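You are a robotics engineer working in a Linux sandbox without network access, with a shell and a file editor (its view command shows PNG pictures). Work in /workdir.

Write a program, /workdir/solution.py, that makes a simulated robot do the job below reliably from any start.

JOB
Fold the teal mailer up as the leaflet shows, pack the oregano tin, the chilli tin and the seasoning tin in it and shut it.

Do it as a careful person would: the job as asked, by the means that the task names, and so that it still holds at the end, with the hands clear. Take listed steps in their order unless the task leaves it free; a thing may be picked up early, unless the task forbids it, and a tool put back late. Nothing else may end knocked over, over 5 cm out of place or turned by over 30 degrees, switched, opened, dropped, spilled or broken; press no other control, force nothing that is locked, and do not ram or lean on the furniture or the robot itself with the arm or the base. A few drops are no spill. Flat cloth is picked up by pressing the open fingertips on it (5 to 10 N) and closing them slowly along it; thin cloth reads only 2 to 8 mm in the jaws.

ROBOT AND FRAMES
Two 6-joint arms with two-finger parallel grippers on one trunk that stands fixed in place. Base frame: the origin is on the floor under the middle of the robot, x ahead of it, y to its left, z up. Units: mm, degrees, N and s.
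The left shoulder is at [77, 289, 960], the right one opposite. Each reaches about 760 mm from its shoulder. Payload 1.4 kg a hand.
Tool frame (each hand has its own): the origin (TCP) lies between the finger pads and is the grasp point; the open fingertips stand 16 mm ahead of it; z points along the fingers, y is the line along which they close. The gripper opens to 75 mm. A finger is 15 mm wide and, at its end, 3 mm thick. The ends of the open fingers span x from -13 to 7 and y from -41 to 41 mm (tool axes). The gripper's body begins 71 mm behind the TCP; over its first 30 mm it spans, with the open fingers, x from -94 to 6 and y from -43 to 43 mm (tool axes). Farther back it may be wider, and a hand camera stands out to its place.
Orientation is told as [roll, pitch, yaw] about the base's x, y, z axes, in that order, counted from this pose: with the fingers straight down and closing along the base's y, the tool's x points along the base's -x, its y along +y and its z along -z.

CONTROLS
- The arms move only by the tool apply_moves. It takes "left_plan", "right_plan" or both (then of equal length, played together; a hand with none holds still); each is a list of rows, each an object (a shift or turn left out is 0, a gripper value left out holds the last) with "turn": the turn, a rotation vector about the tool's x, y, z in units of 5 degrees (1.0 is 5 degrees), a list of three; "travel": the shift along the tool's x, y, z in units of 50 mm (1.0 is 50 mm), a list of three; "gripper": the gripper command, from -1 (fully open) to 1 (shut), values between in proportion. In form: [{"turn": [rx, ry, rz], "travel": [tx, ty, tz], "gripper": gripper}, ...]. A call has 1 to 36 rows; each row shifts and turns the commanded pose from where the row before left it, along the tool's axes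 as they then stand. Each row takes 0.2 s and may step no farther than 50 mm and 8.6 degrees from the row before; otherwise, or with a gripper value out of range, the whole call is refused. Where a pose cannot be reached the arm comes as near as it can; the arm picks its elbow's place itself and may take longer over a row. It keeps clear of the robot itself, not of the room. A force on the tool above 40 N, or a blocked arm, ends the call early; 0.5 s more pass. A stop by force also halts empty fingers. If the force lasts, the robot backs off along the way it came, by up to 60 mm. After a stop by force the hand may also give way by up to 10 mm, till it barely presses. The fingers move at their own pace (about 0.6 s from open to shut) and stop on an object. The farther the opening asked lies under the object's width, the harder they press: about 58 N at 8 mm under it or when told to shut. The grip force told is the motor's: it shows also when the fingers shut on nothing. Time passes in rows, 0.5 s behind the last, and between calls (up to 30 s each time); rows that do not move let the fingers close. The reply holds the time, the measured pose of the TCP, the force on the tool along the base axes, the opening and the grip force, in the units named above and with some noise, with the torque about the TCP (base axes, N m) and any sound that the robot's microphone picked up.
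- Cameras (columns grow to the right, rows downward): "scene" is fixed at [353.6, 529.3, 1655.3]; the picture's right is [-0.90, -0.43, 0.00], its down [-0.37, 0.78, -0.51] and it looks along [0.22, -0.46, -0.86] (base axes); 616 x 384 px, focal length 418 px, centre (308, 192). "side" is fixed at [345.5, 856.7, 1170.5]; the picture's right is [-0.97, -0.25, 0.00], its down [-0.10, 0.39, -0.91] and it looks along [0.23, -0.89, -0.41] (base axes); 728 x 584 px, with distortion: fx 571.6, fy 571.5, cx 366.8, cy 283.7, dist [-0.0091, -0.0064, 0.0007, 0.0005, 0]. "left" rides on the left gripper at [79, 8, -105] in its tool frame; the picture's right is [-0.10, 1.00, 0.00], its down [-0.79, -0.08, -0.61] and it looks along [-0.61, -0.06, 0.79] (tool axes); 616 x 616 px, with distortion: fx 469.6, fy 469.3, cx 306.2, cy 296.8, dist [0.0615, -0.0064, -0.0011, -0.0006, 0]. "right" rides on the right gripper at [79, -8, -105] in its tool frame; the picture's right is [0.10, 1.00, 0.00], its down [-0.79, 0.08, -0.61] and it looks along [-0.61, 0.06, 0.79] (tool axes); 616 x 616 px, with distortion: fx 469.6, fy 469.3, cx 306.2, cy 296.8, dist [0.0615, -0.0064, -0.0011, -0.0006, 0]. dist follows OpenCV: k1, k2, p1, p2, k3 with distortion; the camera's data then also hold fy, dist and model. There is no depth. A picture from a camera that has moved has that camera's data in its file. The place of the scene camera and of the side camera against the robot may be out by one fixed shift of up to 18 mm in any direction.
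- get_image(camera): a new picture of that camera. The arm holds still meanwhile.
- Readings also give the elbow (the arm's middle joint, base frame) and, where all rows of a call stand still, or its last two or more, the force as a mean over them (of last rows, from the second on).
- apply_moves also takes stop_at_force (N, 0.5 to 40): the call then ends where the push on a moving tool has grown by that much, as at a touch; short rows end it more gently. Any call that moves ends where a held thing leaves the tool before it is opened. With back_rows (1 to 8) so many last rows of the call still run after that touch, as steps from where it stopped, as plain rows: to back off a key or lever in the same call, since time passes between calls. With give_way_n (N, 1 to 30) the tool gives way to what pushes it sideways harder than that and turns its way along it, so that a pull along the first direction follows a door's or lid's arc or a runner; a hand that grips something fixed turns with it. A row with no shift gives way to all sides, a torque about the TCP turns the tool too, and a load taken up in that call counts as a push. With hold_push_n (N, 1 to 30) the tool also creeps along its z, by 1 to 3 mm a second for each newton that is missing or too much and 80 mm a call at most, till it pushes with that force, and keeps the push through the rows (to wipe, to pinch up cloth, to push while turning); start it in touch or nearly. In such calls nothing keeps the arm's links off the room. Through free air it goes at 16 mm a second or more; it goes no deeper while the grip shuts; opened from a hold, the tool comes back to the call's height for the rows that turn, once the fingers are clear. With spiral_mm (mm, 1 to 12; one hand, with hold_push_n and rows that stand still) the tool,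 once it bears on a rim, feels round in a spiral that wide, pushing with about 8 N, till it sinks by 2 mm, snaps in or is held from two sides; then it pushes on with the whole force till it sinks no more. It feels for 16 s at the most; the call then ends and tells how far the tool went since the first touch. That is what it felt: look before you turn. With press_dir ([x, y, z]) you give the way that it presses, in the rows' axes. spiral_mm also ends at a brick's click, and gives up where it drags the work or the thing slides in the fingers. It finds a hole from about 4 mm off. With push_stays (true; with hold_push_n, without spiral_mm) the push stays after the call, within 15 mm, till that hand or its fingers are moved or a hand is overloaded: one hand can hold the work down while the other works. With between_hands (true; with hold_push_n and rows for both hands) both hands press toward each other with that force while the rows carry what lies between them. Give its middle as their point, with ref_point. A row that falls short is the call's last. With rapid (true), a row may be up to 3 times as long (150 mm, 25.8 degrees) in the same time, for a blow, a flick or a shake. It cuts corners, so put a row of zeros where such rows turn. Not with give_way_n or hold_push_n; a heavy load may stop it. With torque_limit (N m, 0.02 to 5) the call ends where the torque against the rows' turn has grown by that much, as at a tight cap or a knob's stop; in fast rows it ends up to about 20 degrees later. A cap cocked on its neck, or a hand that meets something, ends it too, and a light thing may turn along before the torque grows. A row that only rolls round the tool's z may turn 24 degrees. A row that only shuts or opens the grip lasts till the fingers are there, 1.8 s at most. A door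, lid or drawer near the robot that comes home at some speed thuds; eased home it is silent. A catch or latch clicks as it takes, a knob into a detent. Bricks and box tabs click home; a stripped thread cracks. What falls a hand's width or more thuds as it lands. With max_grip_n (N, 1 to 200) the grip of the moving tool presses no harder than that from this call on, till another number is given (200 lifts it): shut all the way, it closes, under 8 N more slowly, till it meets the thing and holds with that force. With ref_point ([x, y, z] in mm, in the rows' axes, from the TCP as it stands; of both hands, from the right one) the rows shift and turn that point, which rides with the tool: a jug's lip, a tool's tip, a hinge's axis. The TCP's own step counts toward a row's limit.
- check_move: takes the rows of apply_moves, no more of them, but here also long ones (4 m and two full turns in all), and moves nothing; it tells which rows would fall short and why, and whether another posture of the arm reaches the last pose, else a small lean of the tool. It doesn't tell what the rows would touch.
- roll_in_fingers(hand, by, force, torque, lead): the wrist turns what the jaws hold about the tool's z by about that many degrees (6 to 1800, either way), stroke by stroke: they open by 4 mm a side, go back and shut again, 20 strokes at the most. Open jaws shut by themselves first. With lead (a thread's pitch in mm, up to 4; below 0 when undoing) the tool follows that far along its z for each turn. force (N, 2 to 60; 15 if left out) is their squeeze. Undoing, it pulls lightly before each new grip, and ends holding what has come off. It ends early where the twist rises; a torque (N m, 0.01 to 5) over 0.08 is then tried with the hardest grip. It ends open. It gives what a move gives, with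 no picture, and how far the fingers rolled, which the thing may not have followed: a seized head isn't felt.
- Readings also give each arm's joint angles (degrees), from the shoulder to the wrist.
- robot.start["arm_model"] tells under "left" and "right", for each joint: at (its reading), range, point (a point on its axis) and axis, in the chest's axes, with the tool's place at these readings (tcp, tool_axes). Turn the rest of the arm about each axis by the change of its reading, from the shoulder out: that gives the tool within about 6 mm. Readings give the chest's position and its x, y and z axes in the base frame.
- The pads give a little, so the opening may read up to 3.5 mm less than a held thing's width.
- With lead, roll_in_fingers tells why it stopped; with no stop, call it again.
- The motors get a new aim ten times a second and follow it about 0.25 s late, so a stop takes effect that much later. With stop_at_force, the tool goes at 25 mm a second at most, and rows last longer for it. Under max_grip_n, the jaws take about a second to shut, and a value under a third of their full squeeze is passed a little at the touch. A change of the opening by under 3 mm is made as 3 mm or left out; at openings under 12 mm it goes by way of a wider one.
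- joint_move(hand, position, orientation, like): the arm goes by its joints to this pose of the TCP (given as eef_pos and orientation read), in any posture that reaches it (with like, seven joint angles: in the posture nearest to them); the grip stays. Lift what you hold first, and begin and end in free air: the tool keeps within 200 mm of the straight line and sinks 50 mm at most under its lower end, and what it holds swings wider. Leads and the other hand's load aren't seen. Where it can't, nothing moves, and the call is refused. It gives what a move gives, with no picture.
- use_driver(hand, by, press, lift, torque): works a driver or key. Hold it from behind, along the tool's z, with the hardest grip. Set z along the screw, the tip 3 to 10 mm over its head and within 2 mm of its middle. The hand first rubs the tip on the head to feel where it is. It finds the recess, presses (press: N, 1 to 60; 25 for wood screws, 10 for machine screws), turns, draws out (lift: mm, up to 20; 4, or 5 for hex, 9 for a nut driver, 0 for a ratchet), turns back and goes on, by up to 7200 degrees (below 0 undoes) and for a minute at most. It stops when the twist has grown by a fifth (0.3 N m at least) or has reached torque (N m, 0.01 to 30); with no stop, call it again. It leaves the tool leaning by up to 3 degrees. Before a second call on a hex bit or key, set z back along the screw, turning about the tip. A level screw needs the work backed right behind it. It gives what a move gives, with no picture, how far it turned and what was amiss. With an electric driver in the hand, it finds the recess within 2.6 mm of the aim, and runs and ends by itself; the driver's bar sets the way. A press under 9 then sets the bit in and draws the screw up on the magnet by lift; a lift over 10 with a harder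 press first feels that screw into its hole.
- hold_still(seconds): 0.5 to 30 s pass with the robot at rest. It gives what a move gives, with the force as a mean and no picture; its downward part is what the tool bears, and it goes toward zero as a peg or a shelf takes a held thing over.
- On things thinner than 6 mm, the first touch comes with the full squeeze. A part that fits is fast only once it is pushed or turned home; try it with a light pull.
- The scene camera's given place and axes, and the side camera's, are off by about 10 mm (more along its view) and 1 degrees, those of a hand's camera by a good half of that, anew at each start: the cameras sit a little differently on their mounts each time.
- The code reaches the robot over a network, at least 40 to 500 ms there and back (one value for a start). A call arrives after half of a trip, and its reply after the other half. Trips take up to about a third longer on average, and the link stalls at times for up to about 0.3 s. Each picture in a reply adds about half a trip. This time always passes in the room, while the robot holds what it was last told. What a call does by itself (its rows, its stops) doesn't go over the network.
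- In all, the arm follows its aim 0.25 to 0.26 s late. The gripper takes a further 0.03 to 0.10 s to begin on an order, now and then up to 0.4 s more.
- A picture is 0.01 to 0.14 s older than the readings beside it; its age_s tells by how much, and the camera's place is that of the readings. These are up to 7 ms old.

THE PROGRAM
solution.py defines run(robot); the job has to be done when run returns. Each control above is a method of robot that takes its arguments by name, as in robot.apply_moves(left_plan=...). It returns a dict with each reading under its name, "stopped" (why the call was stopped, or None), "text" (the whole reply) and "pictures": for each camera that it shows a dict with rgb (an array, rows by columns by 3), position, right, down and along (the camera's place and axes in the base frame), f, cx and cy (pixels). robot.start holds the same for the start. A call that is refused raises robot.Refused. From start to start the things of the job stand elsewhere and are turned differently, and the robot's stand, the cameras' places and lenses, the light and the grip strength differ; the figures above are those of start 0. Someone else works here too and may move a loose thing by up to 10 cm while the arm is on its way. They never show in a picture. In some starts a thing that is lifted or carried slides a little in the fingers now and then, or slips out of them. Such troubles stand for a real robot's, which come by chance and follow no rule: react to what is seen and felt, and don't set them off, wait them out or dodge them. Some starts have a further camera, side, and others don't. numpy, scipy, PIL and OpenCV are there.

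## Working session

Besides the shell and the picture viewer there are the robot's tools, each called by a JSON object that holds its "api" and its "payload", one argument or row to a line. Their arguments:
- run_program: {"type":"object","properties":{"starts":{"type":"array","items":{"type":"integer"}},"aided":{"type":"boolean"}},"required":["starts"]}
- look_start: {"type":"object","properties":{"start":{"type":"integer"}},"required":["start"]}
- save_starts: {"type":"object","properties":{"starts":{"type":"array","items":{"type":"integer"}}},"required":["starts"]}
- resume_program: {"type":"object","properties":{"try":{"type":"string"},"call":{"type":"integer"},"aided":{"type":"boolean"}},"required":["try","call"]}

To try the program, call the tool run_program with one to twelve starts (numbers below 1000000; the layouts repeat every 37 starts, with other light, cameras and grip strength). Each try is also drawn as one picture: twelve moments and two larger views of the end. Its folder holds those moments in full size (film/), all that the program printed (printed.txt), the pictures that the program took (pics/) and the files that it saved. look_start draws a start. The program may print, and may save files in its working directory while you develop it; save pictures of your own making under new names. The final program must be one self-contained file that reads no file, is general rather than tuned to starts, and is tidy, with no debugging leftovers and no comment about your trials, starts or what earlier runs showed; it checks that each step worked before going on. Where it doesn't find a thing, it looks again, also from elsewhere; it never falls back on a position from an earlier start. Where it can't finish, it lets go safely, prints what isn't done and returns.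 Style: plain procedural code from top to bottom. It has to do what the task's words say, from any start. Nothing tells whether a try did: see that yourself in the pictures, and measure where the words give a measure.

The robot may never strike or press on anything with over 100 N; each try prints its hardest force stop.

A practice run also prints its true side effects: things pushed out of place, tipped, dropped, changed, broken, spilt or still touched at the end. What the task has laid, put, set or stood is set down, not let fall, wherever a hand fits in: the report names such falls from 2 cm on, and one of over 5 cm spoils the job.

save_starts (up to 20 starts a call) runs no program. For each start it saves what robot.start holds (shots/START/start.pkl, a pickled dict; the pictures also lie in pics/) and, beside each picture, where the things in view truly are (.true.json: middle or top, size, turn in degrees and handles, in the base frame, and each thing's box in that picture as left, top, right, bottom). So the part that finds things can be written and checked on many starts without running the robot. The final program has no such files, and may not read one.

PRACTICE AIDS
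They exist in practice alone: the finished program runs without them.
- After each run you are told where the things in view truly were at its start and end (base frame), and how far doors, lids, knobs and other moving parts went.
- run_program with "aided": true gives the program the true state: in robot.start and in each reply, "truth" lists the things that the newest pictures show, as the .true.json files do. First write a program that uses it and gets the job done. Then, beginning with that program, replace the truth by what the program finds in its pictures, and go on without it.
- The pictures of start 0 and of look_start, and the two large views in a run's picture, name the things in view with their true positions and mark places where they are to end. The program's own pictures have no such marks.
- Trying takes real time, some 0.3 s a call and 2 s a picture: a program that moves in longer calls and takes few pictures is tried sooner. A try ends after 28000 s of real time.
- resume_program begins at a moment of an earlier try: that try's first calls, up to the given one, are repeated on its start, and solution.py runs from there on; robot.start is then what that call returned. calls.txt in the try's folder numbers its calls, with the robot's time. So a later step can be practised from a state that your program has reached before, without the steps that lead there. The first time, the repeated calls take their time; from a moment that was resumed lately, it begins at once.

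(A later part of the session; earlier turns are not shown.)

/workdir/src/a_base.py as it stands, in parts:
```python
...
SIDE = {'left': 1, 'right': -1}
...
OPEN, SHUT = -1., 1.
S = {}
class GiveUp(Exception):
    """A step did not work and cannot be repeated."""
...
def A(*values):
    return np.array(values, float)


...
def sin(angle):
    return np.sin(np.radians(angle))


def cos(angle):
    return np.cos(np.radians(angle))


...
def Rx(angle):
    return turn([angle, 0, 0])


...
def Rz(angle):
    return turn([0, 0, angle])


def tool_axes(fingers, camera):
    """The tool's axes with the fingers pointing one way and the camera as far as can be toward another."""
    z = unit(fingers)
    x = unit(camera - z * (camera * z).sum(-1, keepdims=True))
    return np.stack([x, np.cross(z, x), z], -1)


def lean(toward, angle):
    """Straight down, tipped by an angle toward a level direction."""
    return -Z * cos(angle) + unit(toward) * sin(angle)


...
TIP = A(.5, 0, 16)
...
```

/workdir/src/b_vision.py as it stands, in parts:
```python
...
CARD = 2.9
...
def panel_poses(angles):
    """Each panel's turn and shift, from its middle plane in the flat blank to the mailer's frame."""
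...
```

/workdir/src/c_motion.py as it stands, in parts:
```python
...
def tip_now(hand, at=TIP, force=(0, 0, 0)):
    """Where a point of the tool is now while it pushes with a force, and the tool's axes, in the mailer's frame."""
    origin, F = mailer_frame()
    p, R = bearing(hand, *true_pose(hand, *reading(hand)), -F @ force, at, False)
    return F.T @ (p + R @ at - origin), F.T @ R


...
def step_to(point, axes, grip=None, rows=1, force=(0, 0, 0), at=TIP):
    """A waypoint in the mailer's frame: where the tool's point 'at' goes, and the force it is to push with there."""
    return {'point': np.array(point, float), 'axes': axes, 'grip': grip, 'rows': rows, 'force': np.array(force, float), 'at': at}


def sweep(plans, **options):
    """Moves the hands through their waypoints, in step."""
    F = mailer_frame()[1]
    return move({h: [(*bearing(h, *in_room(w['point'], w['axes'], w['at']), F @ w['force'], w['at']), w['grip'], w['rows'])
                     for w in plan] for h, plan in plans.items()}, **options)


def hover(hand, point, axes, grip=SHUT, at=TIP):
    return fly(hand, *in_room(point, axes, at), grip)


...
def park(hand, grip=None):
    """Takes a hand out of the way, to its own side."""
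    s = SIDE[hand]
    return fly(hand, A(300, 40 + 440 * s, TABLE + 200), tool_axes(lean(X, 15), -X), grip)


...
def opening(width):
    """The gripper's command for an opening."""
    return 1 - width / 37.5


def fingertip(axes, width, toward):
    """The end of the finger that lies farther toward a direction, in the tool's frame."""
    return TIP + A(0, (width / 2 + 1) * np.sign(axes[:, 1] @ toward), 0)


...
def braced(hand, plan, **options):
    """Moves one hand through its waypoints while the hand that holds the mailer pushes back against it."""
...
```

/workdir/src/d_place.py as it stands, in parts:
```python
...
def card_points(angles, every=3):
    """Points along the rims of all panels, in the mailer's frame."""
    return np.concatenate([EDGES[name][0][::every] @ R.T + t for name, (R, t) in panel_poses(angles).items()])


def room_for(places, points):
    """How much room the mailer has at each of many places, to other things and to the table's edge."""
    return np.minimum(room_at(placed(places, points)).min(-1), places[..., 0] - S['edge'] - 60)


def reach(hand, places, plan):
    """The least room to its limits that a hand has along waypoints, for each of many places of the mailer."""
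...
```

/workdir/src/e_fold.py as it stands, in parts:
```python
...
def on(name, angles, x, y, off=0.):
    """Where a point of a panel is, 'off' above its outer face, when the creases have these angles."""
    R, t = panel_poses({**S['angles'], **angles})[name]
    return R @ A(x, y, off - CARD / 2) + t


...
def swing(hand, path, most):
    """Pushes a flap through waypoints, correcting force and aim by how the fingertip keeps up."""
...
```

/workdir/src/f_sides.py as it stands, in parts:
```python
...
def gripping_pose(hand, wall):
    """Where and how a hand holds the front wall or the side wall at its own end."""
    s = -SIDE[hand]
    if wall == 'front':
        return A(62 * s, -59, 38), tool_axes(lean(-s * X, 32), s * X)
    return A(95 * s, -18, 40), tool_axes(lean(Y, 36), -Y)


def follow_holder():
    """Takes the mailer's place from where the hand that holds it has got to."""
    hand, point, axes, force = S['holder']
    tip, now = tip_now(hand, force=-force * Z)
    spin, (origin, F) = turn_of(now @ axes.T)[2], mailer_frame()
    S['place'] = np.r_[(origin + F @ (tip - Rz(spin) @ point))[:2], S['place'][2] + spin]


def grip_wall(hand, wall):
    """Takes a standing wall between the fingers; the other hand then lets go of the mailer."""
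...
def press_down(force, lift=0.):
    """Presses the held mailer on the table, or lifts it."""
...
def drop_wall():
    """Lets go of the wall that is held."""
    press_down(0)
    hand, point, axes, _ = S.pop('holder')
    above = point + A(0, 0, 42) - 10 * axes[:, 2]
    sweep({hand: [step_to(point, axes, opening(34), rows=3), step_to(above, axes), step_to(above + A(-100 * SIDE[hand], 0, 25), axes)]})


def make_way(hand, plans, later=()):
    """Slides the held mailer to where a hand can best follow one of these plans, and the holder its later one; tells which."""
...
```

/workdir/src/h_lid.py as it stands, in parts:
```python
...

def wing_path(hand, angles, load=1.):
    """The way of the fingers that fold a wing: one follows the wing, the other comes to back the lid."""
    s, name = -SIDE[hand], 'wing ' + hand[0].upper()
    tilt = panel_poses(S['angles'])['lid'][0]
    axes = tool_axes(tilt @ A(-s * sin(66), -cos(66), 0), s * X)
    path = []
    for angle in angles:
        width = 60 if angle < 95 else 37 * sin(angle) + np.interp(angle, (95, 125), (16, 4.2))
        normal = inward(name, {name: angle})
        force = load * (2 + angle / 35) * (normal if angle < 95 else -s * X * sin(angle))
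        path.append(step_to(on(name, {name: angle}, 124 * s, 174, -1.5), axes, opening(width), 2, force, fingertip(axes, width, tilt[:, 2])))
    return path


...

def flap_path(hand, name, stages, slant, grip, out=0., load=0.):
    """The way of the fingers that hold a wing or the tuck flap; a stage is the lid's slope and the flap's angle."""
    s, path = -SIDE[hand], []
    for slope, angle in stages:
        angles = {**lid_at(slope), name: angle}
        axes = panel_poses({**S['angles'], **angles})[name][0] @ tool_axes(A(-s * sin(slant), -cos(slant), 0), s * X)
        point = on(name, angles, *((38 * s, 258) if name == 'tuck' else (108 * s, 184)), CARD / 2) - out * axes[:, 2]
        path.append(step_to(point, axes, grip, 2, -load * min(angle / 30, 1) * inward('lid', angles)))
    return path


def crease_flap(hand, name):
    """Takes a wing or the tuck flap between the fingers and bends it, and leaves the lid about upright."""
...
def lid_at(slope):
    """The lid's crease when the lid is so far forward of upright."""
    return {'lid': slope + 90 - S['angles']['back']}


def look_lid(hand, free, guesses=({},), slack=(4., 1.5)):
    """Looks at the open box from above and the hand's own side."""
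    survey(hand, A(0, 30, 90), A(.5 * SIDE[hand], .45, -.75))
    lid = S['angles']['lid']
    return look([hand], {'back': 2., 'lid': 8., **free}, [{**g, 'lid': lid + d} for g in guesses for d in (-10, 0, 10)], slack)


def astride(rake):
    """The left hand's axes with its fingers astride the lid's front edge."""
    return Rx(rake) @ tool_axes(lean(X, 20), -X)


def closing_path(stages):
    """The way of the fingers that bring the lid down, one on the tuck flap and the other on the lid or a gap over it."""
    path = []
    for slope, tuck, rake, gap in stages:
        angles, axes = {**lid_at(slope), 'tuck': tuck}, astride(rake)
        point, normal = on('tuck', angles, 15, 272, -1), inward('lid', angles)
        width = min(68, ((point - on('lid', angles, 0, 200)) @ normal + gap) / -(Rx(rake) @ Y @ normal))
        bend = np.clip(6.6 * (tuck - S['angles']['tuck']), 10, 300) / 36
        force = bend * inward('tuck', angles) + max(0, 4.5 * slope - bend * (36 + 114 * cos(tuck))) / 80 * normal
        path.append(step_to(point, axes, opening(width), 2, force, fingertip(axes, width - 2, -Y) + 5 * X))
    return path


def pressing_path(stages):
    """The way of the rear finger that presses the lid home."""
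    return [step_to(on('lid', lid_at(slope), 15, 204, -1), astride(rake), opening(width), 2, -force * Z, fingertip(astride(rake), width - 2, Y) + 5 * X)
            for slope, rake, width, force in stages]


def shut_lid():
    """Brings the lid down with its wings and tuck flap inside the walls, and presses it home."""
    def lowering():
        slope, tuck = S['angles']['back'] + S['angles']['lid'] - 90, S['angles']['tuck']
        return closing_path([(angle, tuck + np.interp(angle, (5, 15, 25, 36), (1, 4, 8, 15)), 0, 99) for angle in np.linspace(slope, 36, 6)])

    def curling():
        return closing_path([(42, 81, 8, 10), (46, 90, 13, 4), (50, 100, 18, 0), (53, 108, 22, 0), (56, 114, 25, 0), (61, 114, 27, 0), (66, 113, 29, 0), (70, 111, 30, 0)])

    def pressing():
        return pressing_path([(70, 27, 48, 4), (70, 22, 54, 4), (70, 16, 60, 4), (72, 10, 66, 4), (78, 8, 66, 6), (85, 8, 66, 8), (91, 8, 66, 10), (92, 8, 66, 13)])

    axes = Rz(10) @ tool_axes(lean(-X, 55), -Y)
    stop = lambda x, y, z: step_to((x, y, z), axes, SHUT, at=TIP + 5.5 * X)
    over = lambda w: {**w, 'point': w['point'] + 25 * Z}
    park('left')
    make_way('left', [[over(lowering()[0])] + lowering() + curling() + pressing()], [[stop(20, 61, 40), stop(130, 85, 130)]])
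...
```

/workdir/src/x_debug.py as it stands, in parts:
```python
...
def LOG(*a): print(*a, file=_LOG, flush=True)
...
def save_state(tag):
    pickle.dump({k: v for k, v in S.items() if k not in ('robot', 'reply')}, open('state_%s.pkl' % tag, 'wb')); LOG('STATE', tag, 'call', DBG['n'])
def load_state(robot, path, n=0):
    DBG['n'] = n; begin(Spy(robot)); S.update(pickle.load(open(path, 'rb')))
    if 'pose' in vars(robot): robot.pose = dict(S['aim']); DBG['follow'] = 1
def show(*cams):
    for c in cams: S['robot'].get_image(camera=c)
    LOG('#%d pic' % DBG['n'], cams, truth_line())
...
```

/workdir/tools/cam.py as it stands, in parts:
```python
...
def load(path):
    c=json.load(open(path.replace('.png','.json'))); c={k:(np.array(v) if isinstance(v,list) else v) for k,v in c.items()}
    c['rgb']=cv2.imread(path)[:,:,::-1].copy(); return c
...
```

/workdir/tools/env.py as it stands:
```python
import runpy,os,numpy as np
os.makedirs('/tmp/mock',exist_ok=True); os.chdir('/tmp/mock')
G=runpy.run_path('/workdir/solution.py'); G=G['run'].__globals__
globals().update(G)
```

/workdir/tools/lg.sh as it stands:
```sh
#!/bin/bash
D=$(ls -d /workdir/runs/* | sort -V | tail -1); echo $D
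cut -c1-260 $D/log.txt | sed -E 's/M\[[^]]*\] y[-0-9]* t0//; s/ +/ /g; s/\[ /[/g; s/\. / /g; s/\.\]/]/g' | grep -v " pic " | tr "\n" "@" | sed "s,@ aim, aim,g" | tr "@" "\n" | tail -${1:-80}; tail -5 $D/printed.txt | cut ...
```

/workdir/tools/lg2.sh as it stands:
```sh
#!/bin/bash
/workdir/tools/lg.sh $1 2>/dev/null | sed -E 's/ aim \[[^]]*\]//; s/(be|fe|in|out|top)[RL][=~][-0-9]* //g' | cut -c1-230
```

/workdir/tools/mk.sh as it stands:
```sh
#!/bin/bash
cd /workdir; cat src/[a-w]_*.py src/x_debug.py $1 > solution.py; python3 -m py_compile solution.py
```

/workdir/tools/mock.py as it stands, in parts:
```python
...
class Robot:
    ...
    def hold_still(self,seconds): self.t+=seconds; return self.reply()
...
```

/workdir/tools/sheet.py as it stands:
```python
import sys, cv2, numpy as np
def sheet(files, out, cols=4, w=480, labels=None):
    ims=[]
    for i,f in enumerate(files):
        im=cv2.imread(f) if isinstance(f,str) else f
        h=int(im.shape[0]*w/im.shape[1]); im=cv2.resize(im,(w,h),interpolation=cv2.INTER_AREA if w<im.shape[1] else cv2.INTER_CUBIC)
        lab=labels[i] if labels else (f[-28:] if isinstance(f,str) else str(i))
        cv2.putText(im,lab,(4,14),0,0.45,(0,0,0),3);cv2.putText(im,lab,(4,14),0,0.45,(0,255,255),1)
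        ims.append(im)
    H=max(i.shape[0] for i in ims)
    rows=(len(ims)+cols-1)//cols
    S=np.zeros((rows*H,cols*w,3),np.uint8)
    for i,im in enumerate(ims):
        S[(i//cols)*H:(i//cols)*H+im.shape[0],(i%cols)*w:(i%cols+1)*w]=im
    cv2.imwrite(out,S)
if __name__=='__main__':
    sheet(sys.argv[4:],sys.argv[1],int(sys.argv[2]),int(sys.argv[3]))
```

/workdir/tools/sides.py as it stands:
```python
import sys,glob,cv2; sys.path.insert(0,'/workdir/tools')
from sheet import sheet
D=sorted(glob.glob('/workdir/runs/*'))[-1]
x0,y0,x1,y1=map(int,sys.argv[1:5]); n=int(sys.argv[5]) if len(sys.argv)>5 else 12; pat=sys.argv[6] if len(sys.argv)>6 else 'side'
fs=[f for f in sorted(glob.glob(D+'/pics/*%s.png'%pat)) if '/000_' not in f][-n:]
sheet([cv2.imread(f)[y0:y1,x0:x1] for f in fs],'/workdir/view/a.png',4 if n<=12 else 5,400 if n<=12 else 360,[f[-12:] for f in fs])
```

View /workdir/view/a.png

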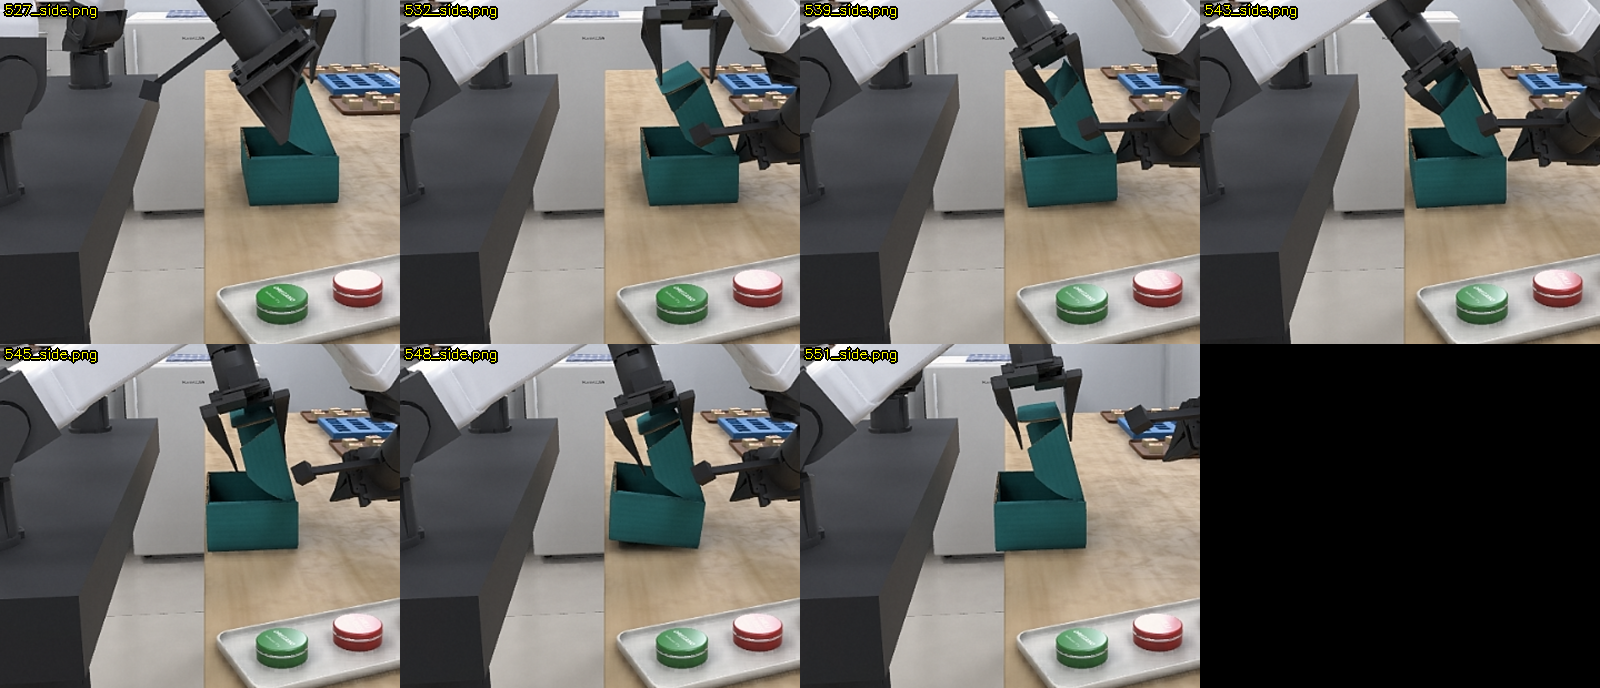

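```bash
cd /workdir
python3 - <<'E'
s=open('src/h_lid.py').read()
i=s.index('def wing_path('); j=s.index('def flap_path(')
s=s[:i]+'''def wing_step(hand, depth, front, width, force=(0, 0, 0)):
    """Open fingers astride a wing's crease: the front fingertip so far in from the crease and so far in front of the lid."""
    s, tilt = -SIDE[hand], panel_poses(S['angles'])['lid'][0]
    axes = tool_axes(tilt @ A(-s * sin(66), -cos(66), 0), s * X)
    return step_to(on('lid', {}, (87 - depth) * s, 180, CARD / 2 + front), axes, opening(width), 2, tilt @ (A(-s, 0, 1) * force),
                   fingertip(axes, width - 2, tilt[:, 2]) - 5 * X)


def fold_wing(hand, end):
    """Squeezes a bent wing far in and holds it there, so that it springs back to about square."""
    name, rest = 'wing ' + hand[0].upper(), S['angles']['wing ' + hand[0].upper()]

    def plans():
        path = [wing_step(hand, -36 * cos(angle) - 2, 36 * sin(angle), 60, (2 + angle / 40) * A(sin(angle), 0, cos(angle))) for angle in np.linspace(rest, 95, 4)]
        path += [wing_step(hand, depth, 36, width, (force, 0, 0)) for depth, width, force in ((10, 48, 5), (19, 41, 5.5), (28, 40, 6), (36, 40, 6.5), (42, 40, 7))]
        way_out = [wing_step(hand, depth, width - 10, width) for depth, width in ((30, 44), (24, 60), (16, 72), (-5, 72), (-60, 72))]
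        return [wing_step(hand, -100, 30, 60), wing_step(hand, -36 * cos(rest) - 22, 36 * sin(rest), 60)], path, way_out

    way_in, path, way_out = plans()
    make_way(hand, [way_in + path + way_out])
    press_down(12)
    hover(hand, way_in[0]['point'], way_in[0]['axes'], way_in[0]['grip'], way_in[0]['at'])
    braced(hand, way_in)
    swing(hand, path, 10)
    for angle in (end - 10, end, end):
        tip = tip_now(hand, path[-1]['at'], 4 * SIDE[hand] * X)[0]
        depth = np.clip(87 + SIDE[hand] * (tip - holder_shift())[0], 15, 50)
        front = min(depth * sin(angle) / -cos(angle) - 1.45 / cos(angle), 53.5 * sin(angle) + 1.3)
        braced(hand, [{**wing_step(hand, depth, front, front + 1, (5, 0, 0)), 'rows': 3}])
        LOG('   depth %.1f front %.1f' % (depth, front))
    S['reply'] = S['robot'].hold_still(seconds=6)
    show('side')
    braced(hand, way_out)
    S['angles'][name] = 88


'''+s[j:]
i=s.index('def astride(')
s=s[:i]+'''def astride(rake):
    """The left hand's axes with its fingers astride the lid's front edge."""
    return Rx(rake) @ tool_axes(lean(X, 20), -X)


def closing_path(stages):
    """The way of the open fingers that bring the lid down, one on the tuck flap and, from 36 degrees on, one on the lid."""
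    path = []
    for slope, tuck in stages:
        axes = astride(max(slope + tuck / 2 - 90, -18))
        width = 72 * cos(tuck / 2) + 4 * sin(tuck / 2) + np.interp(slope, (25, 42), (7, 0))
        force = A(0, np.interp(tuck, (70, 95, 110), (0, 3, 2)), -np.interp(slope, (0, 20, 45), (.5, 2, 4)))
        path.append(step_to(on('tuck', {**lid_at(slope), 'tuck': tuck}, 15, 272, -.5), axes, opening(width), 3, force, fingertip(axes, width - 2, -Y) + 5 * X))
    return path


def pressing_path(stages):
    """The way of the rear finger that presses the lid home."""
    return [step_to(on('lid', lid_at(slope), 15, 200, -.5), astride(rake), opening(width), 2, -force * Z, fingertip(astride(rake), width - 2, Y) + 5 * X)
            for slope, rake, width, force in stages]


def shut_lid():
    """Brings the lid down with its wings and tuck flap inside the walls, and presses it home."""
    def lowering():
        slope, tuck = S['angles']['back'] + S['angles']['lid'] - 90, S['angles']['tuck']
        return closing_path([(angle, tuck + np.interp(angle, (5, 15, 25, 36), (1, 4, 8, 15))) for angle in np.linspace(slope, 36, 6)])

    def curling():
        return closing_path([(42, 81), (46, 90), (50, 100), (53, 108), (56, 114), (61, 114), (66, 114), (70, 114)])

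    def pressing():
        return pressing_path([(70, 33, 48, 4), (70, 27, 54, 4), (70, 20, 60, 4), (72, 12, 66, 4), (78, 8, 70, 6), (85, 8, 70, 8), (91, 8, 70, 10), (92, 8, 70, 13)])

    axes = Rz(10) @ tool_axes(lean(-X, 55), -Y)
    stop = lambda x, y, z, force=0: step_to((x, y, z), axes, SHUT, 3, -force * Y, TIP + 5.5 * X)
    over = lambda w: {**w, 'point': w['point'] + 25 * Z}
    park('left')
    make_way('left', [[over(lowering()[0])] + lowering() + curling() + pressing()], [[stop(20, 61, 40), stop(130, 85, 130)]])
    drop_wall()
    look_lid('left', {'tuck': 5., 'wing L': 3., 'wing R': 3.})
    path, rest = lowering(), S['angles']['tuck']
    hover('left', over(path[0])['point'], path[0]['axes'], path[0]['grip'], path[0]['at'])
    save_state('l')
    swing('left', path, 6); show('side')
    S['angles'].update(**lid_at(36), tuck=rest + 15)
    look_lid('right', {'tuck': 8., 'wing R': 5.}, slack=(8., 3.))
    if S['angles']['back'] + S['angles']['lid'] < 120:
        raise GiveUp('the wings do not go in')
    hover('right', (130, 85, 130), axes)
    sweep({'right': [stop(20, 72, 40), stop(20, 61, 40)]}); show('side'); save_state('m')
    for k, w in enumerate(curling()):
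        sweep({'left': [w], 'right': [stop(20, 61, 40, .5 * w['force'][1])]})
        if k in (2, 4, 7): show('side')
    save_state('n')
    sweep({'left': pressing()[:4], 'right': [stop(20, 64, 40)]}); show('side')
    sweep({'left': pressing()[4:]})
    S['reply'] = S['robot'].hold_still(seconds=12); show('side')
    end = pressing()[-1]
    sweep({'left': [{**end, 'force': np.zeros(3), 'point': end['point'] + 6 * Z, 'rows': 5}, {**end, 'force': np.zeros(3), 'point': end['point'] + 70 * Z}]})
    sweep({'right': [stop(20, 80, 40), stop(130, 85, 130)]})
'''
open('src/h_lid.py','w').write(s)
s=open('src/f_sides.py').read()
s=s.replace('''def follow_holder():''','''def holder_shift():
    """How far the hand that holds the mailer has given way."""
    hand, point, _, force = S['holder']
    return tip_now(hand, force=-force * Z)[0] - point


def follow_holder():''')
open('src/f_sides.py','w').write(s)
E
cat > exp/e28.py <<'E'


def run(robot):
    load_state(robot, '/workdir/runs/043_start12/state_a.pkl', 372)
    fold_wing('right', 150); show('side')
    look_lid('right', {'wing R': 8.}, [{'wing R': a} for a in (70, 90)]); save_state('b')
    park('right')
    grip_wall('right', 'side'); show('side')
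    look_lid('left', {'wing L': 4.})
    park('left')
    crease_flap('left', 'wing L'); show('side')
    fold_wing('left', 150); show('side')
    look_lid('left', {'wing L': 8., 'tuck': 5.}, [{'wing L': a} for a in (70, 90)]); save_state('c')
    park('left')
    crease_flap('left', 'tuck'); show('side'); save_state('d')
    shut_lid(); show('side', 'left'); save_state('z')
E
tools/mk.sh exp/e28.py; python3 tools/mock.py 12 2>&1 | tail -12; grep -h "make_way\|depth" /tmp/mock/log.txt
```

```text
call 70 left margin (-11.6, 9, [64.0, -3.0, 156.0, -46.0, 113.0, -61.0], [311.0, 16.0, 945.0])
call 70 right margin (-20.4, 0, [44.0, 8.0, 153.0, -2.0, 107.0, 28.0], [252.0, -152.0, 771.0])
call 72 left margin (-8.3, 0, [53.0, -28.0, 150.0, -3.0, 102.0, -50.0], [307.0, 79.0, 978.0])
call 73 right margin (-16.3, 0, [44.0, 7.0, 153.0, -4.0, 108.0, 28.0], [264.0, -143.0, 779.0])
call 74 right margin (-8.0, 0, [46.0, 6.0, 148.0, -8.0, 110.0, 30.0], [300.0, -105.0, 807.0])
call 77 right margin (1.2, 4, [59.0, 22.0, 112.0, 18.0, 116.0, 43.0], [318.0, 37.0, 853.0])
call 80 left margin (-3.3, 10, [20.0, 41.0, 50.0, 91.0, 63.0, -59.0], [425.0, 118.0, 974.0])
call 81 left margin (-0.9, 0, [20.0, 41.0, 53.0, 89.0, 63.0, -59.0], [425.0, 118.0, 966.0])
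call 101 left margin (1.7, 2, [53.0, 0.0, 149.0, -5.0, 105.0, -40.0], [300.0, 104.0, 840.0])
call 102 left margin (-3.9, 2, [55.0, 2.0, 152.0, -11.0, 110.0, -40.0], [297.0, 104.0, 832.0])
call 104 left margin (-3.5, 0, [55.0, 2.0, 151.0, -9.0, 108.0, -39.0], [293.0, 104.0, 830.0])
sim time 191.79999999999998 calls 111
make_way right 0 [381.3 141.1 -94.6] 14.0
   depth 38.4 front 34.1
   depth 50.0 front 28.0
   depth 50.0 front 28.0
make_way left 0 [360. 140. -74.] 13.2
make_way left 0 [340.  80. -67.] 13.6
   depth 28.3 front 25.7
   depth 34.2 front 21.4
   depth 40.3 front 25.0
make_way left 1 [360.  20. -81.] 12.9
make_way left 0 [340. 140. -81.] -8.0
```

```bash
cd /workdir; sed -i 's/astride(max(slope + tuck \/ 2 - 90, -18))/astride(max(slope + tuck \/ 2 - 90, -slope \/ 2))/' src/h_lid.py; tools/mk.sh exp/e28.py; cat > /tmp/t8.py <<'E'
exec(open('/workdir/tools/env.py').read()); exec(open('/workdir/tools/clear.py').read())
S.update(pickle.load(open('/workdir/runs/043_start12/state_d.pkl','rb'))); S['angles'].update(tuck=57)
low=closing_path([(-7,58),(15,62),(36,72)]); cur=closing_path([(42, 81), (50, 100), (56, 114), (70, 114)]); pr=pressing_path([(70, 33, 48, 4), (72, 12, 66, 4), (92, 8, 70, 13)])
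over={**low[0],'point':low[0]['point']+25*Z}
axes = Rz(10) @ tool_axes(lean(-X, 55), -Y)
stop = lambda x, y, z, force=0: step_to((x, y, z), axes, SHUT, 3, -force * Y, TIP + 5.5 * X)
grid = np.stack(np.meshgrid(np.arange(260, 581, 20.), np.arange(0, 381, 20.), np.arange(-130, 11, 7.)), -1).reshape(-1, 3)
M=np.array([reach('left',grid,[w]) for w in [over]+low+cur+pr]+[reach('right',grid,[w]) for w in (stop(20,61,40),stop(130,85,130),step_to(*gripping_pose('right','side')))]+[room_for(grid,card_points(S['angles'],5))])
sc=M.min(0)
for k in np.argsort(-sc)[:6]: print(grid[k],M[:,k])
for y in (100,140,180,220):
    k=np.argmax(np.where(grid[:,1]==y,sc,-99)); print(grid[k],M[:,k])
E
python3 /tmp/t8.py
```

```text
[380. 120. -88.] [12.8 19.1 15.7 16.8 33.3 55.4 38.  16.9 20.1 43.1 44.5 16.5 12.4 20.9 75. ]
[380. 100. -88.] [12.  18.6 15.5 16.9 33.5 57.7 38.  16.9 20.1 43.1 44.5 20.1 13.3 20.9 75. ]
[380. 140. -88.] [13.2 19.3 15.6 16.5 32.9 53.  38.  16.9 20.1 42.9 42.8 12.6 11.1 20.9 75. ]
[380.  80. -88.] [10.8 17.7 15.1 16.8 33.4 57.7 38.  16.9 20.1 43.1 44.5 23.2 13.8 20.9 75. ]
[380. 160. -95.] [10.5 16.7 12.3 12.6 29.3 50.4 35.4 17.4 20.5 40.  40.1 24.4 33.1 14.9 75. ]
[380. 180. -95.] [10.4 16.5 11.9 12.1 28.6 46.9 33.5 15.5 18.8 38.2 38.3 19.6 30.9 14.9 75. ]
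[380. 100. -88.] [12.  18.6 15.5 16.9 33.5 57.7 38.  16.9 20.1 43.1 44.5 20.1 13.3 20.9 75. ]
[380. 140. -88.] [13.2 19.3 15.6 16.5 32.9 53.  38.  16.9 20.1 42.9 42.8 12.6 11.1 20.9 75. ]
[380. 180. -95.] [10.4 16.5 11.9 12.1 28.6 46.9 33.5 15.5 18.8 38.2 38.3 19.6 30.9 14.9 75. ]
[380. 220. -95.] [ 9.6 15.6 10.7 10.8 26.7 39.1 31.  12.2 15.6 35.8 35.8  8.9 25.1 14.9 75. ]
```

{"api": "resume_program", "payload": {
  "try": "043_start12",
  "call": 372,
  "aided": true
}}

```text
start 12: the program crashed; ended at 906 s after 94 calls; force stops 0; side effects: gift lid is still touched; gift flap is still touched; picture: runs/047_start12/film.png
truly, at the start (base frame, mm): teal mailer middle [379.0, 58.0, 741.0], turned -66.0 degrees; oregano tin middle [316.0, -319.0, 753.0], turned -66.0 degrees; teal mailer inside top [383.0, 60.0, 743.0], turned -66.0 degrees; chilli tin middle [390.0, -296.0, 753.0], turned -83.0 degrees; seasoning tin middle [465.0, -273.0, 753.0], turned -69.0 degrees; teal mailer front wall middle [297.0, 21.0, 741.0], turned to 0.0 degrees (shut 90.0, open 0.0); teal mailer left front ear middle [248.0, 132.0, 741.0], turned to -0.0 degrees (shut 90.0, open 0.0); teal mailer left outer wall middle [326.0, 177.0, 741.0], turned to -0.0 degrees (shut 90.0, open 0.0); teal mailer right front ear middle [348.0, -89.0, 741.0], turned to -0.0 degrees (shut 90.0, open 0.0); teal mailer left wall top middle [312.0, 209.0, 741.0], turned to 0.0 degrees (shut 90.0, open 0.0); narrow packing tray middle [390.0, -296.0, 745.0], turned -73.0 degrees; teal mailer right outer wall middle [433.0, -60.0, 741.0], turned to -0.0 degrees (shut 90.0, open 0.0); teal mailer back wall middle [462.0, 96.0, 741.0], turned to -0.0 degrees (shut 90.0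, open 0.0); teal mailer left inner wall middle [297.0, 240.0, 741.0], turned to 0.0 degrees (shut 90.0, open 0.0); teal mailer left back ear middle [411.0, 206.0, 741.0], turned to 0.0 degrees (shut 90.0, open 0.0); teal mailer right wall top middle [447.0, -92.0, 741.0], turned to 0.0 degrees (shut 90.0, open 0.0)
truly, at the end (base frame, mm): teal mailer middle [387.0, 129.0, 741.0], turned -89.0 degrees; oregano tin middle [316.0, -319.0, 753.0], turned -66.0 degrees; teal mailer inside top [391.0, 129.0, 743.0], turned -89.0 degrees; chilli tin middle [390.0, -296.0, 753.0], turned -83.0 degrees; seasoning tin middle [465.0, -273.0, 753.0], turned -69.0 degrees; teal mailer tuck flap middle [382.0, 128.0, 903.0], turned to 92.3 degrees (shut 90.0, open 0.0); teal mailer lid middle [427.0, 129.0, 859.0], turned to 17.7 degrees (shut 90.0, open 0.0); teal mailer right lid wing middle [406.0, 41.0, 852.0], turned to 87.5 degrees (shut 90.0, open 0.0); teal mailer left lid wing middle [404.0, 221.0, 852.0], turned to 76.7 degrees (shut 90.0, open 0.0); teal mailer right wall top middle [389.0, 33.0, 805.0], turned to 79.3 degrees (shut 90.0, open 0.0); teal mailer back wall middle [446.0, 130.0, 773.0], turned to 91.0 degrees (shut 90.0, open 0.0); teal mailer front wall middle [328.0, 128.0, 773.0], turned to 89.6 degrees (shut 90.0, open 0.0); teal mailer left wall top middle [386.0, 224.0, 805.0], turned to 81.5 degrees (shut 90.0, open 0.0); teal mailer right inner wall middle [389.0, 37.0, 775.0], turned to 99.9 degrees (shut 90.0, open 0.0); teal mailer right outer wall middle [389.0, 30.0, 773.0], turned to 89.7 degrees (shut 90.0, open 0.0); teal mailer right front ear middle [356.0, 33.0, 772.0], turned to 89.5 degrees (shut 90.0, open 0.0)
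truly, parts that move: teal mailer front wall turns from 90 (shut) to 0 (open) degrees: 0 at the start, 0 to 89.6 on the way, 89.6 at the end; teal mailer left front ear turns from 90 (shut) to 0 (open) degrees: -0 at the start, -0 to 90 on the way, 89.5 at the end; teal mailer left outer wall turns from 90 (shut) to 0 (open) degrees: -0 at the start, -0 to 90.4 on the way, 89.6 at the end; teal mailer right front ear turns from 90 (shut) to 0 (open) degrees: -0 at the start, -0 to 89.8 on the way, 89.5 at the end; teal mailer left wall top turns from 90 (shut) to 0 (open) degrees: 0 at the start, 0 to 81.5 on the way, 81.5 at the end; teal mailer right outer wall turns from 90 (shut) to 0 (open) degrees: -0 at the start, -0 to 90.4 on the way, 89.7 at the end; teal mailer back wall turns from 90 (shut) to 0 (open) degrees: -0 at the start, -0 to 91 on the way, 91 at the end; teal mailer left inner wall turns from 90 (shut) to 0 (open) degrees: 0 at the start, 0 to 99.7 on the way, 97.7 at the end
Traceback (most recent call last):
  File "solution.py", line 1383, in run
    shut_lid(); show('side', 'left'); save_state('z')
    ~~~~~~~~^^
  File "solution.py", line 1268, in shut_lid
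    raise GiveUp('the wings do not go in')
<run_path>.GiveUp: the wings do not go in
```

```bash
cd /workdir; tools/lg2.sh | sed -E 's/back[=~][0-9]* front[=~][0-9]* //' | cut -c1-170 | awk 'NR<24 || (NR>36 && NR<64) || NR>80'; python3 tools/sides.py 160 160 520 470 12
```

```text
/workdir/runs/047_start12
#386 t724 L[-94.4 -24.2 38.2] F[-2 -0 12] w9 R[42.6 57.3 126.7] F[4 -2 -1] w29 | M[392 137 744] y-94 t1 lid=-13 wR=148 
 depth 46.5 front 28.0
#387 t726 L[-94.3 -24.1 38.2] F[-2 0 12] w9 R[42.5 57.2 126.8] F[4 -0 -0] w29 | M[392 137 744] y-94 t1 lid=-13 wR=148 
 depth 47.0 front 28.0
#390 t736 L[-96.5 -24.6 37.6] F[-1 0 14] w9 R[149.5 43.6 121.5] F[-3 5 -1] w72 | lid~-13 wR=88 
#392 t740 R[104.2 -49.1 247.4] F[4 -3 -3] w0 | lid=-18 wR=88 
#393 t741 R[102.9 -46.9 239.6] F[6 -6 -3] w0 | lid=-18 wR=88 
#394 look 147/168 moved [-0.5 -7.5 0.2] sd [1.5 1.3 0.3] back=88(0.8) lid=-17(1.3) wing R=87(0.8) | lid=-18 wR=88
STATE b call 394
#395 t745 R[548.8 -37.4 186.5] F[-3 -4 -3] w0 | lid=-18 wR~88 
#396 t749 R[96.6 -18.9 100.1] F[7 -2 1] w40 | lid~-18 wR=88 
#397 t753 R[93.8 -17.7 38.9] F[0 -0 0] w9 | lid~-18 wR=88 
#398 t755 L[-96.3 -14.9 40.6] F[1 5 -1] w9 | lid~-18 wR=88 
#399 t758 L[-196.4 -26.7 111 ] F[1 2 -2] w34 | lid~-18 wR=88 
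#401 t762 L[-81.8 -59.5 243.4] F[-0 1 -1] w0 | lid=-18 wR=88 
#402 look 133/142 moved [-0.1 -1.1 0.5] sd [1.5 1.3 0.3] back=87(1.3) lid=-16(2.0) wing L=1(2.1) | lid=-18 wR=88
#403 t766 L[-332.6 -90.4 184.7] F[3 -1 -0] w0 | lid=-18 wR=88 
make_way left 0 [380 120 -67] 13.2
#404 t768 R[94.7 -18.2 39.5] F[-1 1 -1] w9 | lid=-18 wR=88 
#405 t771 R[118.3 30.2 39.3] F[1 -2 0] w9 | lid=-18 wR=88 
#406 t773 R[96.3 -21.7 37.2] F[-1 -2 6] w9 | lid=-18 wR=88 
#407 t775 R[95.3 -23.2 34.2] F[1 -3 12] w9 | lid=-18 wR=88 
#423 t812 L[-85.4 69.6 119 ] F[-3 0 1] w60 R[93.7 -25 34.1] F[2 -2 14] w9 | lid=-19 wL=94 wR=88  f 2.6 lag -2.3 [-2 -3.7 -0.5]
#424 t814 L[-77.4 59.6 117.8] F[-2 1 -1] w48 R[92.8 -24.5 35.2] F[-0 3 11] w9 | lid=-21 wL=104 wR~88  f 2.8 lag -1.2 [-1.2 0.1 1.6]
#425 t815 L[-71.8 65 118.8] F[-7 3 2] w41 R[93.7 -24.9 34.6] F[3 -3 12] w9 | M[394 112 743] y-62 t1 lid=-20 wL=110 wR~88  f 3.1 lag 1.6 [1.6 -8.6 1.7]
#426 t816 L[-66.9 67.3 120.4] F[-7 3 1] w41 R[94.9 -24 34.8] F[3 -1 13] w9 | M[397 112 744] y-63 t1 lid=-19 wL=112 wR~88  f 3.9 lag 5.7 [5.7 -11.2 0.5]
#427 t818 L[-59.7 70.9 121.8] F[-9 1 2] w42 R[95.9 -23.7 35.3] F[4 1 12] w9 | M[401 111 745] y-65 t2 lid=-17 wL=115 wR~88  f 5.3 lag 6.1 [6.1 -14.4 -0.1]
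#428 t819 L[-51.7 74.1 124.6] F[-9 3 2] w42 R[97.1 -23.8 35.4] F[5 -0 13] w9 | M[405 111 746] y-67 t3 lid=-16 wL=118 wR~88  f 6.7 lag 4.1 [4.1 -17.4 -2.2]
#429 t821 L[-53.9 74.4 124.5] F[-4 -1 -2] w35 R[98.5 -24.3 34.8] F[3 -4 14] w9 | M[405 110 746] y-67 t2 lid=-13 wL=119 wR~88 
 depth 37.8 front 33.6
#430 t822 L[-55.4 75.8 124.4] F[-5 -1 1] w22 R[98.6 -24.2 34.9] F[3 -3 13] w9 | M[405 110 745] y-67 t2 lid=-10 wL=128 wR=88 
 depth 33.7 front 21.1
#431 t824 L[-56.5 74.8 123.8] F[-4 -0 1] w22 R[98.6 -24.2 34.9] F[4 -3 14] w9 | M[405 109 745] y-66 t2 lid=-9 wL=127 wR=88 
 depth 31.8 front 20.0
#434 t834 L[-151.4 45.8 120.4] F[4 -6 1] w72 R[100.2 -25.3 34.4] F[2 -3 11] w9 | lid~-10 wL=75 wR=88 
#436 t838 L[-94.9 -21 255 ] F[-3 -1 -4] w0 | lid=-18 wL=75 wR=88 
#437 look 96/125 moved [8.8 2.2 -2.3] sd [1.7 1.7 0.4] back=89(1.1) lid=-16(2.0) wing L=74(0.6) tuck=-3(2.5) | lid=-18 wL=75 wR=88
STATE c call 437
#438 t842 L[-365.7 96.9 183.5] F[2 -6 -3] w0 | lid=-18 wL~75 wR=88 
make_way left 1 [400 100 -60] 13.8
#439 t844 R[96.9 -20.2 39.6] F[1 0 -3] w9 | lid=-18 wL~75 wR=88 
#440 t845 R[116.7 -10.4 41.7] F[0 -4 0] w9 | M[414 92 744] y-61 t1 lid=-18 wL~75 wR=88 
#441 t847 R[97.3 -23.1 37.6] F[-1 2 3] w9 | lid=-18 wL~75 wR=88 
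#442 t849 R[95 -22.5 34.7] F[-1 4 14] w9 | lid=-18 wL~75 wR=88 
#443 t852 L[-77.9 118.5 232 ] F[-3 -6 -3] w50 | lid=-18 wL=75 wR=88 
#444 t859 L[-40.3 109.5 165.4] F[-1 -1 5] w2 R[95.8 -26.4 33.8] F[-1 -1 11] w9 | lid=-35 tuck=100 wL=75 wR=88 
#447 t869 L[-75.9 22 221.1] F[3 3 -0] w40 R[96.4 -25.3 34 ] F[-0 -2 14] w9 | lid=-8 tuck=57 wL=74 wR=88 
STATE d call 448
#449 t873 L[-379.1 103.2 184.9] F[1 -7 -3] w40 | lid=-8 tuck=57 wL~74 wR=88 
#466 look 123/181 moved [-0.4 -4.6 0 ] sd [1.6 1.5 0.3] back=87(1.3) lid=25(2.2) tuck=85(3.1) wing R=88(1.1) | lid=18 tuck=92 wL=77 wR=88
    shut_lid(); show('side', 'left'); save_state('z')
    ~~~~~~~~^^
  File "solution.py", line 1268, in shut_lid
    raise GiveUp('the wings do not go in')
<run_path>.GiveUp: the wings do not go in
```

```bash
cd /workdir; tools/lg2.sh | sed -E 's/back[=~][0-9]* front[=~][0-9]* //' | cut -c1-170 | awk 'NR==2 || (NR>=3 && NR<=20)' >/dev/null; grep -A1 -E "^#(37[3-9]|38[0-5]|41[5-9]|42[0-2]) " runs/047_start12/log.txt | tr -d '\n' | sed 's/#/\n#/g' | sed -E 's/ aim \[[^]]*\]//; s/(be|fe|in|out|top)[RL][=~][-0-9]* //g; s/back[=~][0-9]* front[=~][0-9]* //; s/  */ /g; s/M\[[^]]*\] //' | cut -c1-170; python3 - <<'E'
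import cv2,sys,glob
sys.path.insert(0,'/workdir/tools')
from sheet import sheet
fs=sorted(glob.glob('/workdir/runs/047_start12/pics/*side.png')); print([f[-12:-9] for f in fs])
sheet([cv2.imread(f)[170:450,170:490] for f in (fs[0],fs[2],fs[5],fs[6])]+[cv2.imread(f) for f in sorted(glob.glob('/workdir/runs/047_start12/fit_*'))[:4]],'/workdir/view/a.png',4,420,['']*8)
E
```

```text
#373 t705 L[-96. -24.7 37.4] F[-0. -3. 14.] w9 | y-95 t0 wR=54 
#374 t708 R[190.3 68.1 119.7] F[ 0. -1. 1.] w60 | y-95 t0 lid=-19 wR=54 
#375 t709 L[-96.4 -25.4 37.4] F[ 1. -2. 12.] w9 R[135.2 69.2 121.2] F[ 3. -8. 1.] w60 | y-95 t0 lid~-19 wR=54 
#376 t711 L[-95. -23.8 38.2] F[ 0. -5. 14.] w9 R[106.9 58.3 125. ] F[ 3. -5. 1.] w60 | y-95 t0 lid~-19 wR=68 f 3.3 lag -10.7 [ 4.1 11.4 -8.3]
#377 t712 L[-94.9 -24. 37.9] F[-1. -3. 15.] w9 R[ 99.7 62. 121.8] F[ 0. 1. -3.] w60 | y-95 t0 lid=-19 wR=74 f 2.8 lag -5.5 [ 3.9 4.2 -3.9]
#378 t713 L[-94.2 -24.3 37.7] F[-1. -3. 17.] w9 R[ 93.5 65.1 120.5] F[1. 2. 1.] w60 | y-95 t0 lid=-19 wR=82 f 2.2 lag -2.1 [ 2.2 -0.8 -1.9]
#379 t715 L[-94.2 -24.8 37.5] F[-0. -3. 15.] w9 R[ 86. 66.1 119.6] F[ 3. -1. 0.] w60 | y-95 t0 lid=-19 wR=92 f 2.2 lag -1.3 [ 1.2 -1.8 -0.8]
#380 t716 L[-94. -25. 37.6] F[-0. -2. 14.] w9 R[ 74.9 57.9 119. ] F[ 2. -2. -1.] w48 | y-95 t0 lid=-22 wR=106 f 2.6 lag -3.4 [3.4 0.3 0.9]
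#381 t717 L[-94. -25. 37.6] F[-2. -1. 14.] w9 R[ 70.3 58.2 119.4] F[ 6. -7. 2.] w41 | y-95 t0 lid=-19 wR=115 f 2.5 lag 0.7 [-0.7 -3.5 1. ]
#382 t718 L[-94.1 -24.6 37.7] F[-2. -3. 16.] w9 R[ 59.4 53.8 121.8] F[ 3. -2. 1.] w41 | y-95 t1 lid=-15 wR=127 f 3.1 lag -0.9 [ 0.9 0.6 -1.1]
#383 t720 L[-93.9 -24.6 37.9] F[-2. -1. 13.] w9 R[ 48.7 54.7 123.7] F[ 2. -1. 0.] w40 | y-95 t1 lid=-15 wR=138 f 3.4 lag -3.3 [ 3.3 -0.2 -2.8]
#384 t721 L[-94.1 -24.4 37.8] F[-3. -2. 16.] w9 R[ 45.8 56. 123.2] F[ 8. -5. 2.] w40 | y-95 t1 lid=-15 wR=140 f 3.3 lag -0.3 [ 0.3 -1.5 -2.4]
#385 t723 L[-94.1 -24. 38.3] F[-3. 0. 12.] w9 R[ 43.4 56.5 126.2] F[ 3. -0. 1.] w37 | y-94 t1 lid=-14 wR=142 depth 44.0 front 35.7--
#415 t799 R[101. -9.9 40.6] F[-1. -1. 2.] w9 | y-61 t1 lid=-19 wL=54 wR=88 
#416 t801 R[ 96.9 -23. 37.7] F[ 1. -1. 4.] w9 | y-61 t0 lid=-19 wL=54 wR=88 
#417 t802 R[ 95.1 -22.8 34.2] F[-1. 2. 11.] w9 | y-61 t0 lid=-19 wL=54 wR=88 
#418 t806 L[-190.9 72. 117.3] F[ 4. -3. 2.] w60 | y-61 t0 lid=-19 wL=54 wR=88 
#419 t808 L[-133.8 71.8 115.3] F[ 1. -2. 1.] w60 R[ 96. -25.1 34.2] F[ 0. -4. 14.] w9 | y-61 t0 lid~-19 wL=54 wR=88 
#420 t809 L[-110.7 63.9 118. ] F[-2. -1. 1.] w60 R[ 93.4 -23.7 35.2] F[ 2. -4. 13.] w9 | y-61 t0 lid~-19 wL=65 wR=88 f 3.3 lag -5.0 [-0.9 7. -1.9]
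#421 t810 L[-102.1 66.1 117.8] F[-1. 3. -2.] w60 R[ 93.4 -24.1 35. ] F[ 0. -3. 14.] w9 | y-61 t0 lid~-19 wL=74 wR=88 f 2.8 lag -2.5 [-2.1 1.3 -0.6]
#422 t811 L[-93.3 68. 119. ] F[-1. 4. -3.] w60 R[ 93.5 -25.1 33.9] F[ 3. -7. 12.] w9 | y-61 t0 lid=-19 wL=84 wR=88 f 2.7 lag -2.4 [-2.7 -2.3 -0.9]
['437', '455', '457', '467', '479', '481', '501', '504', '515', '517', '534']
```

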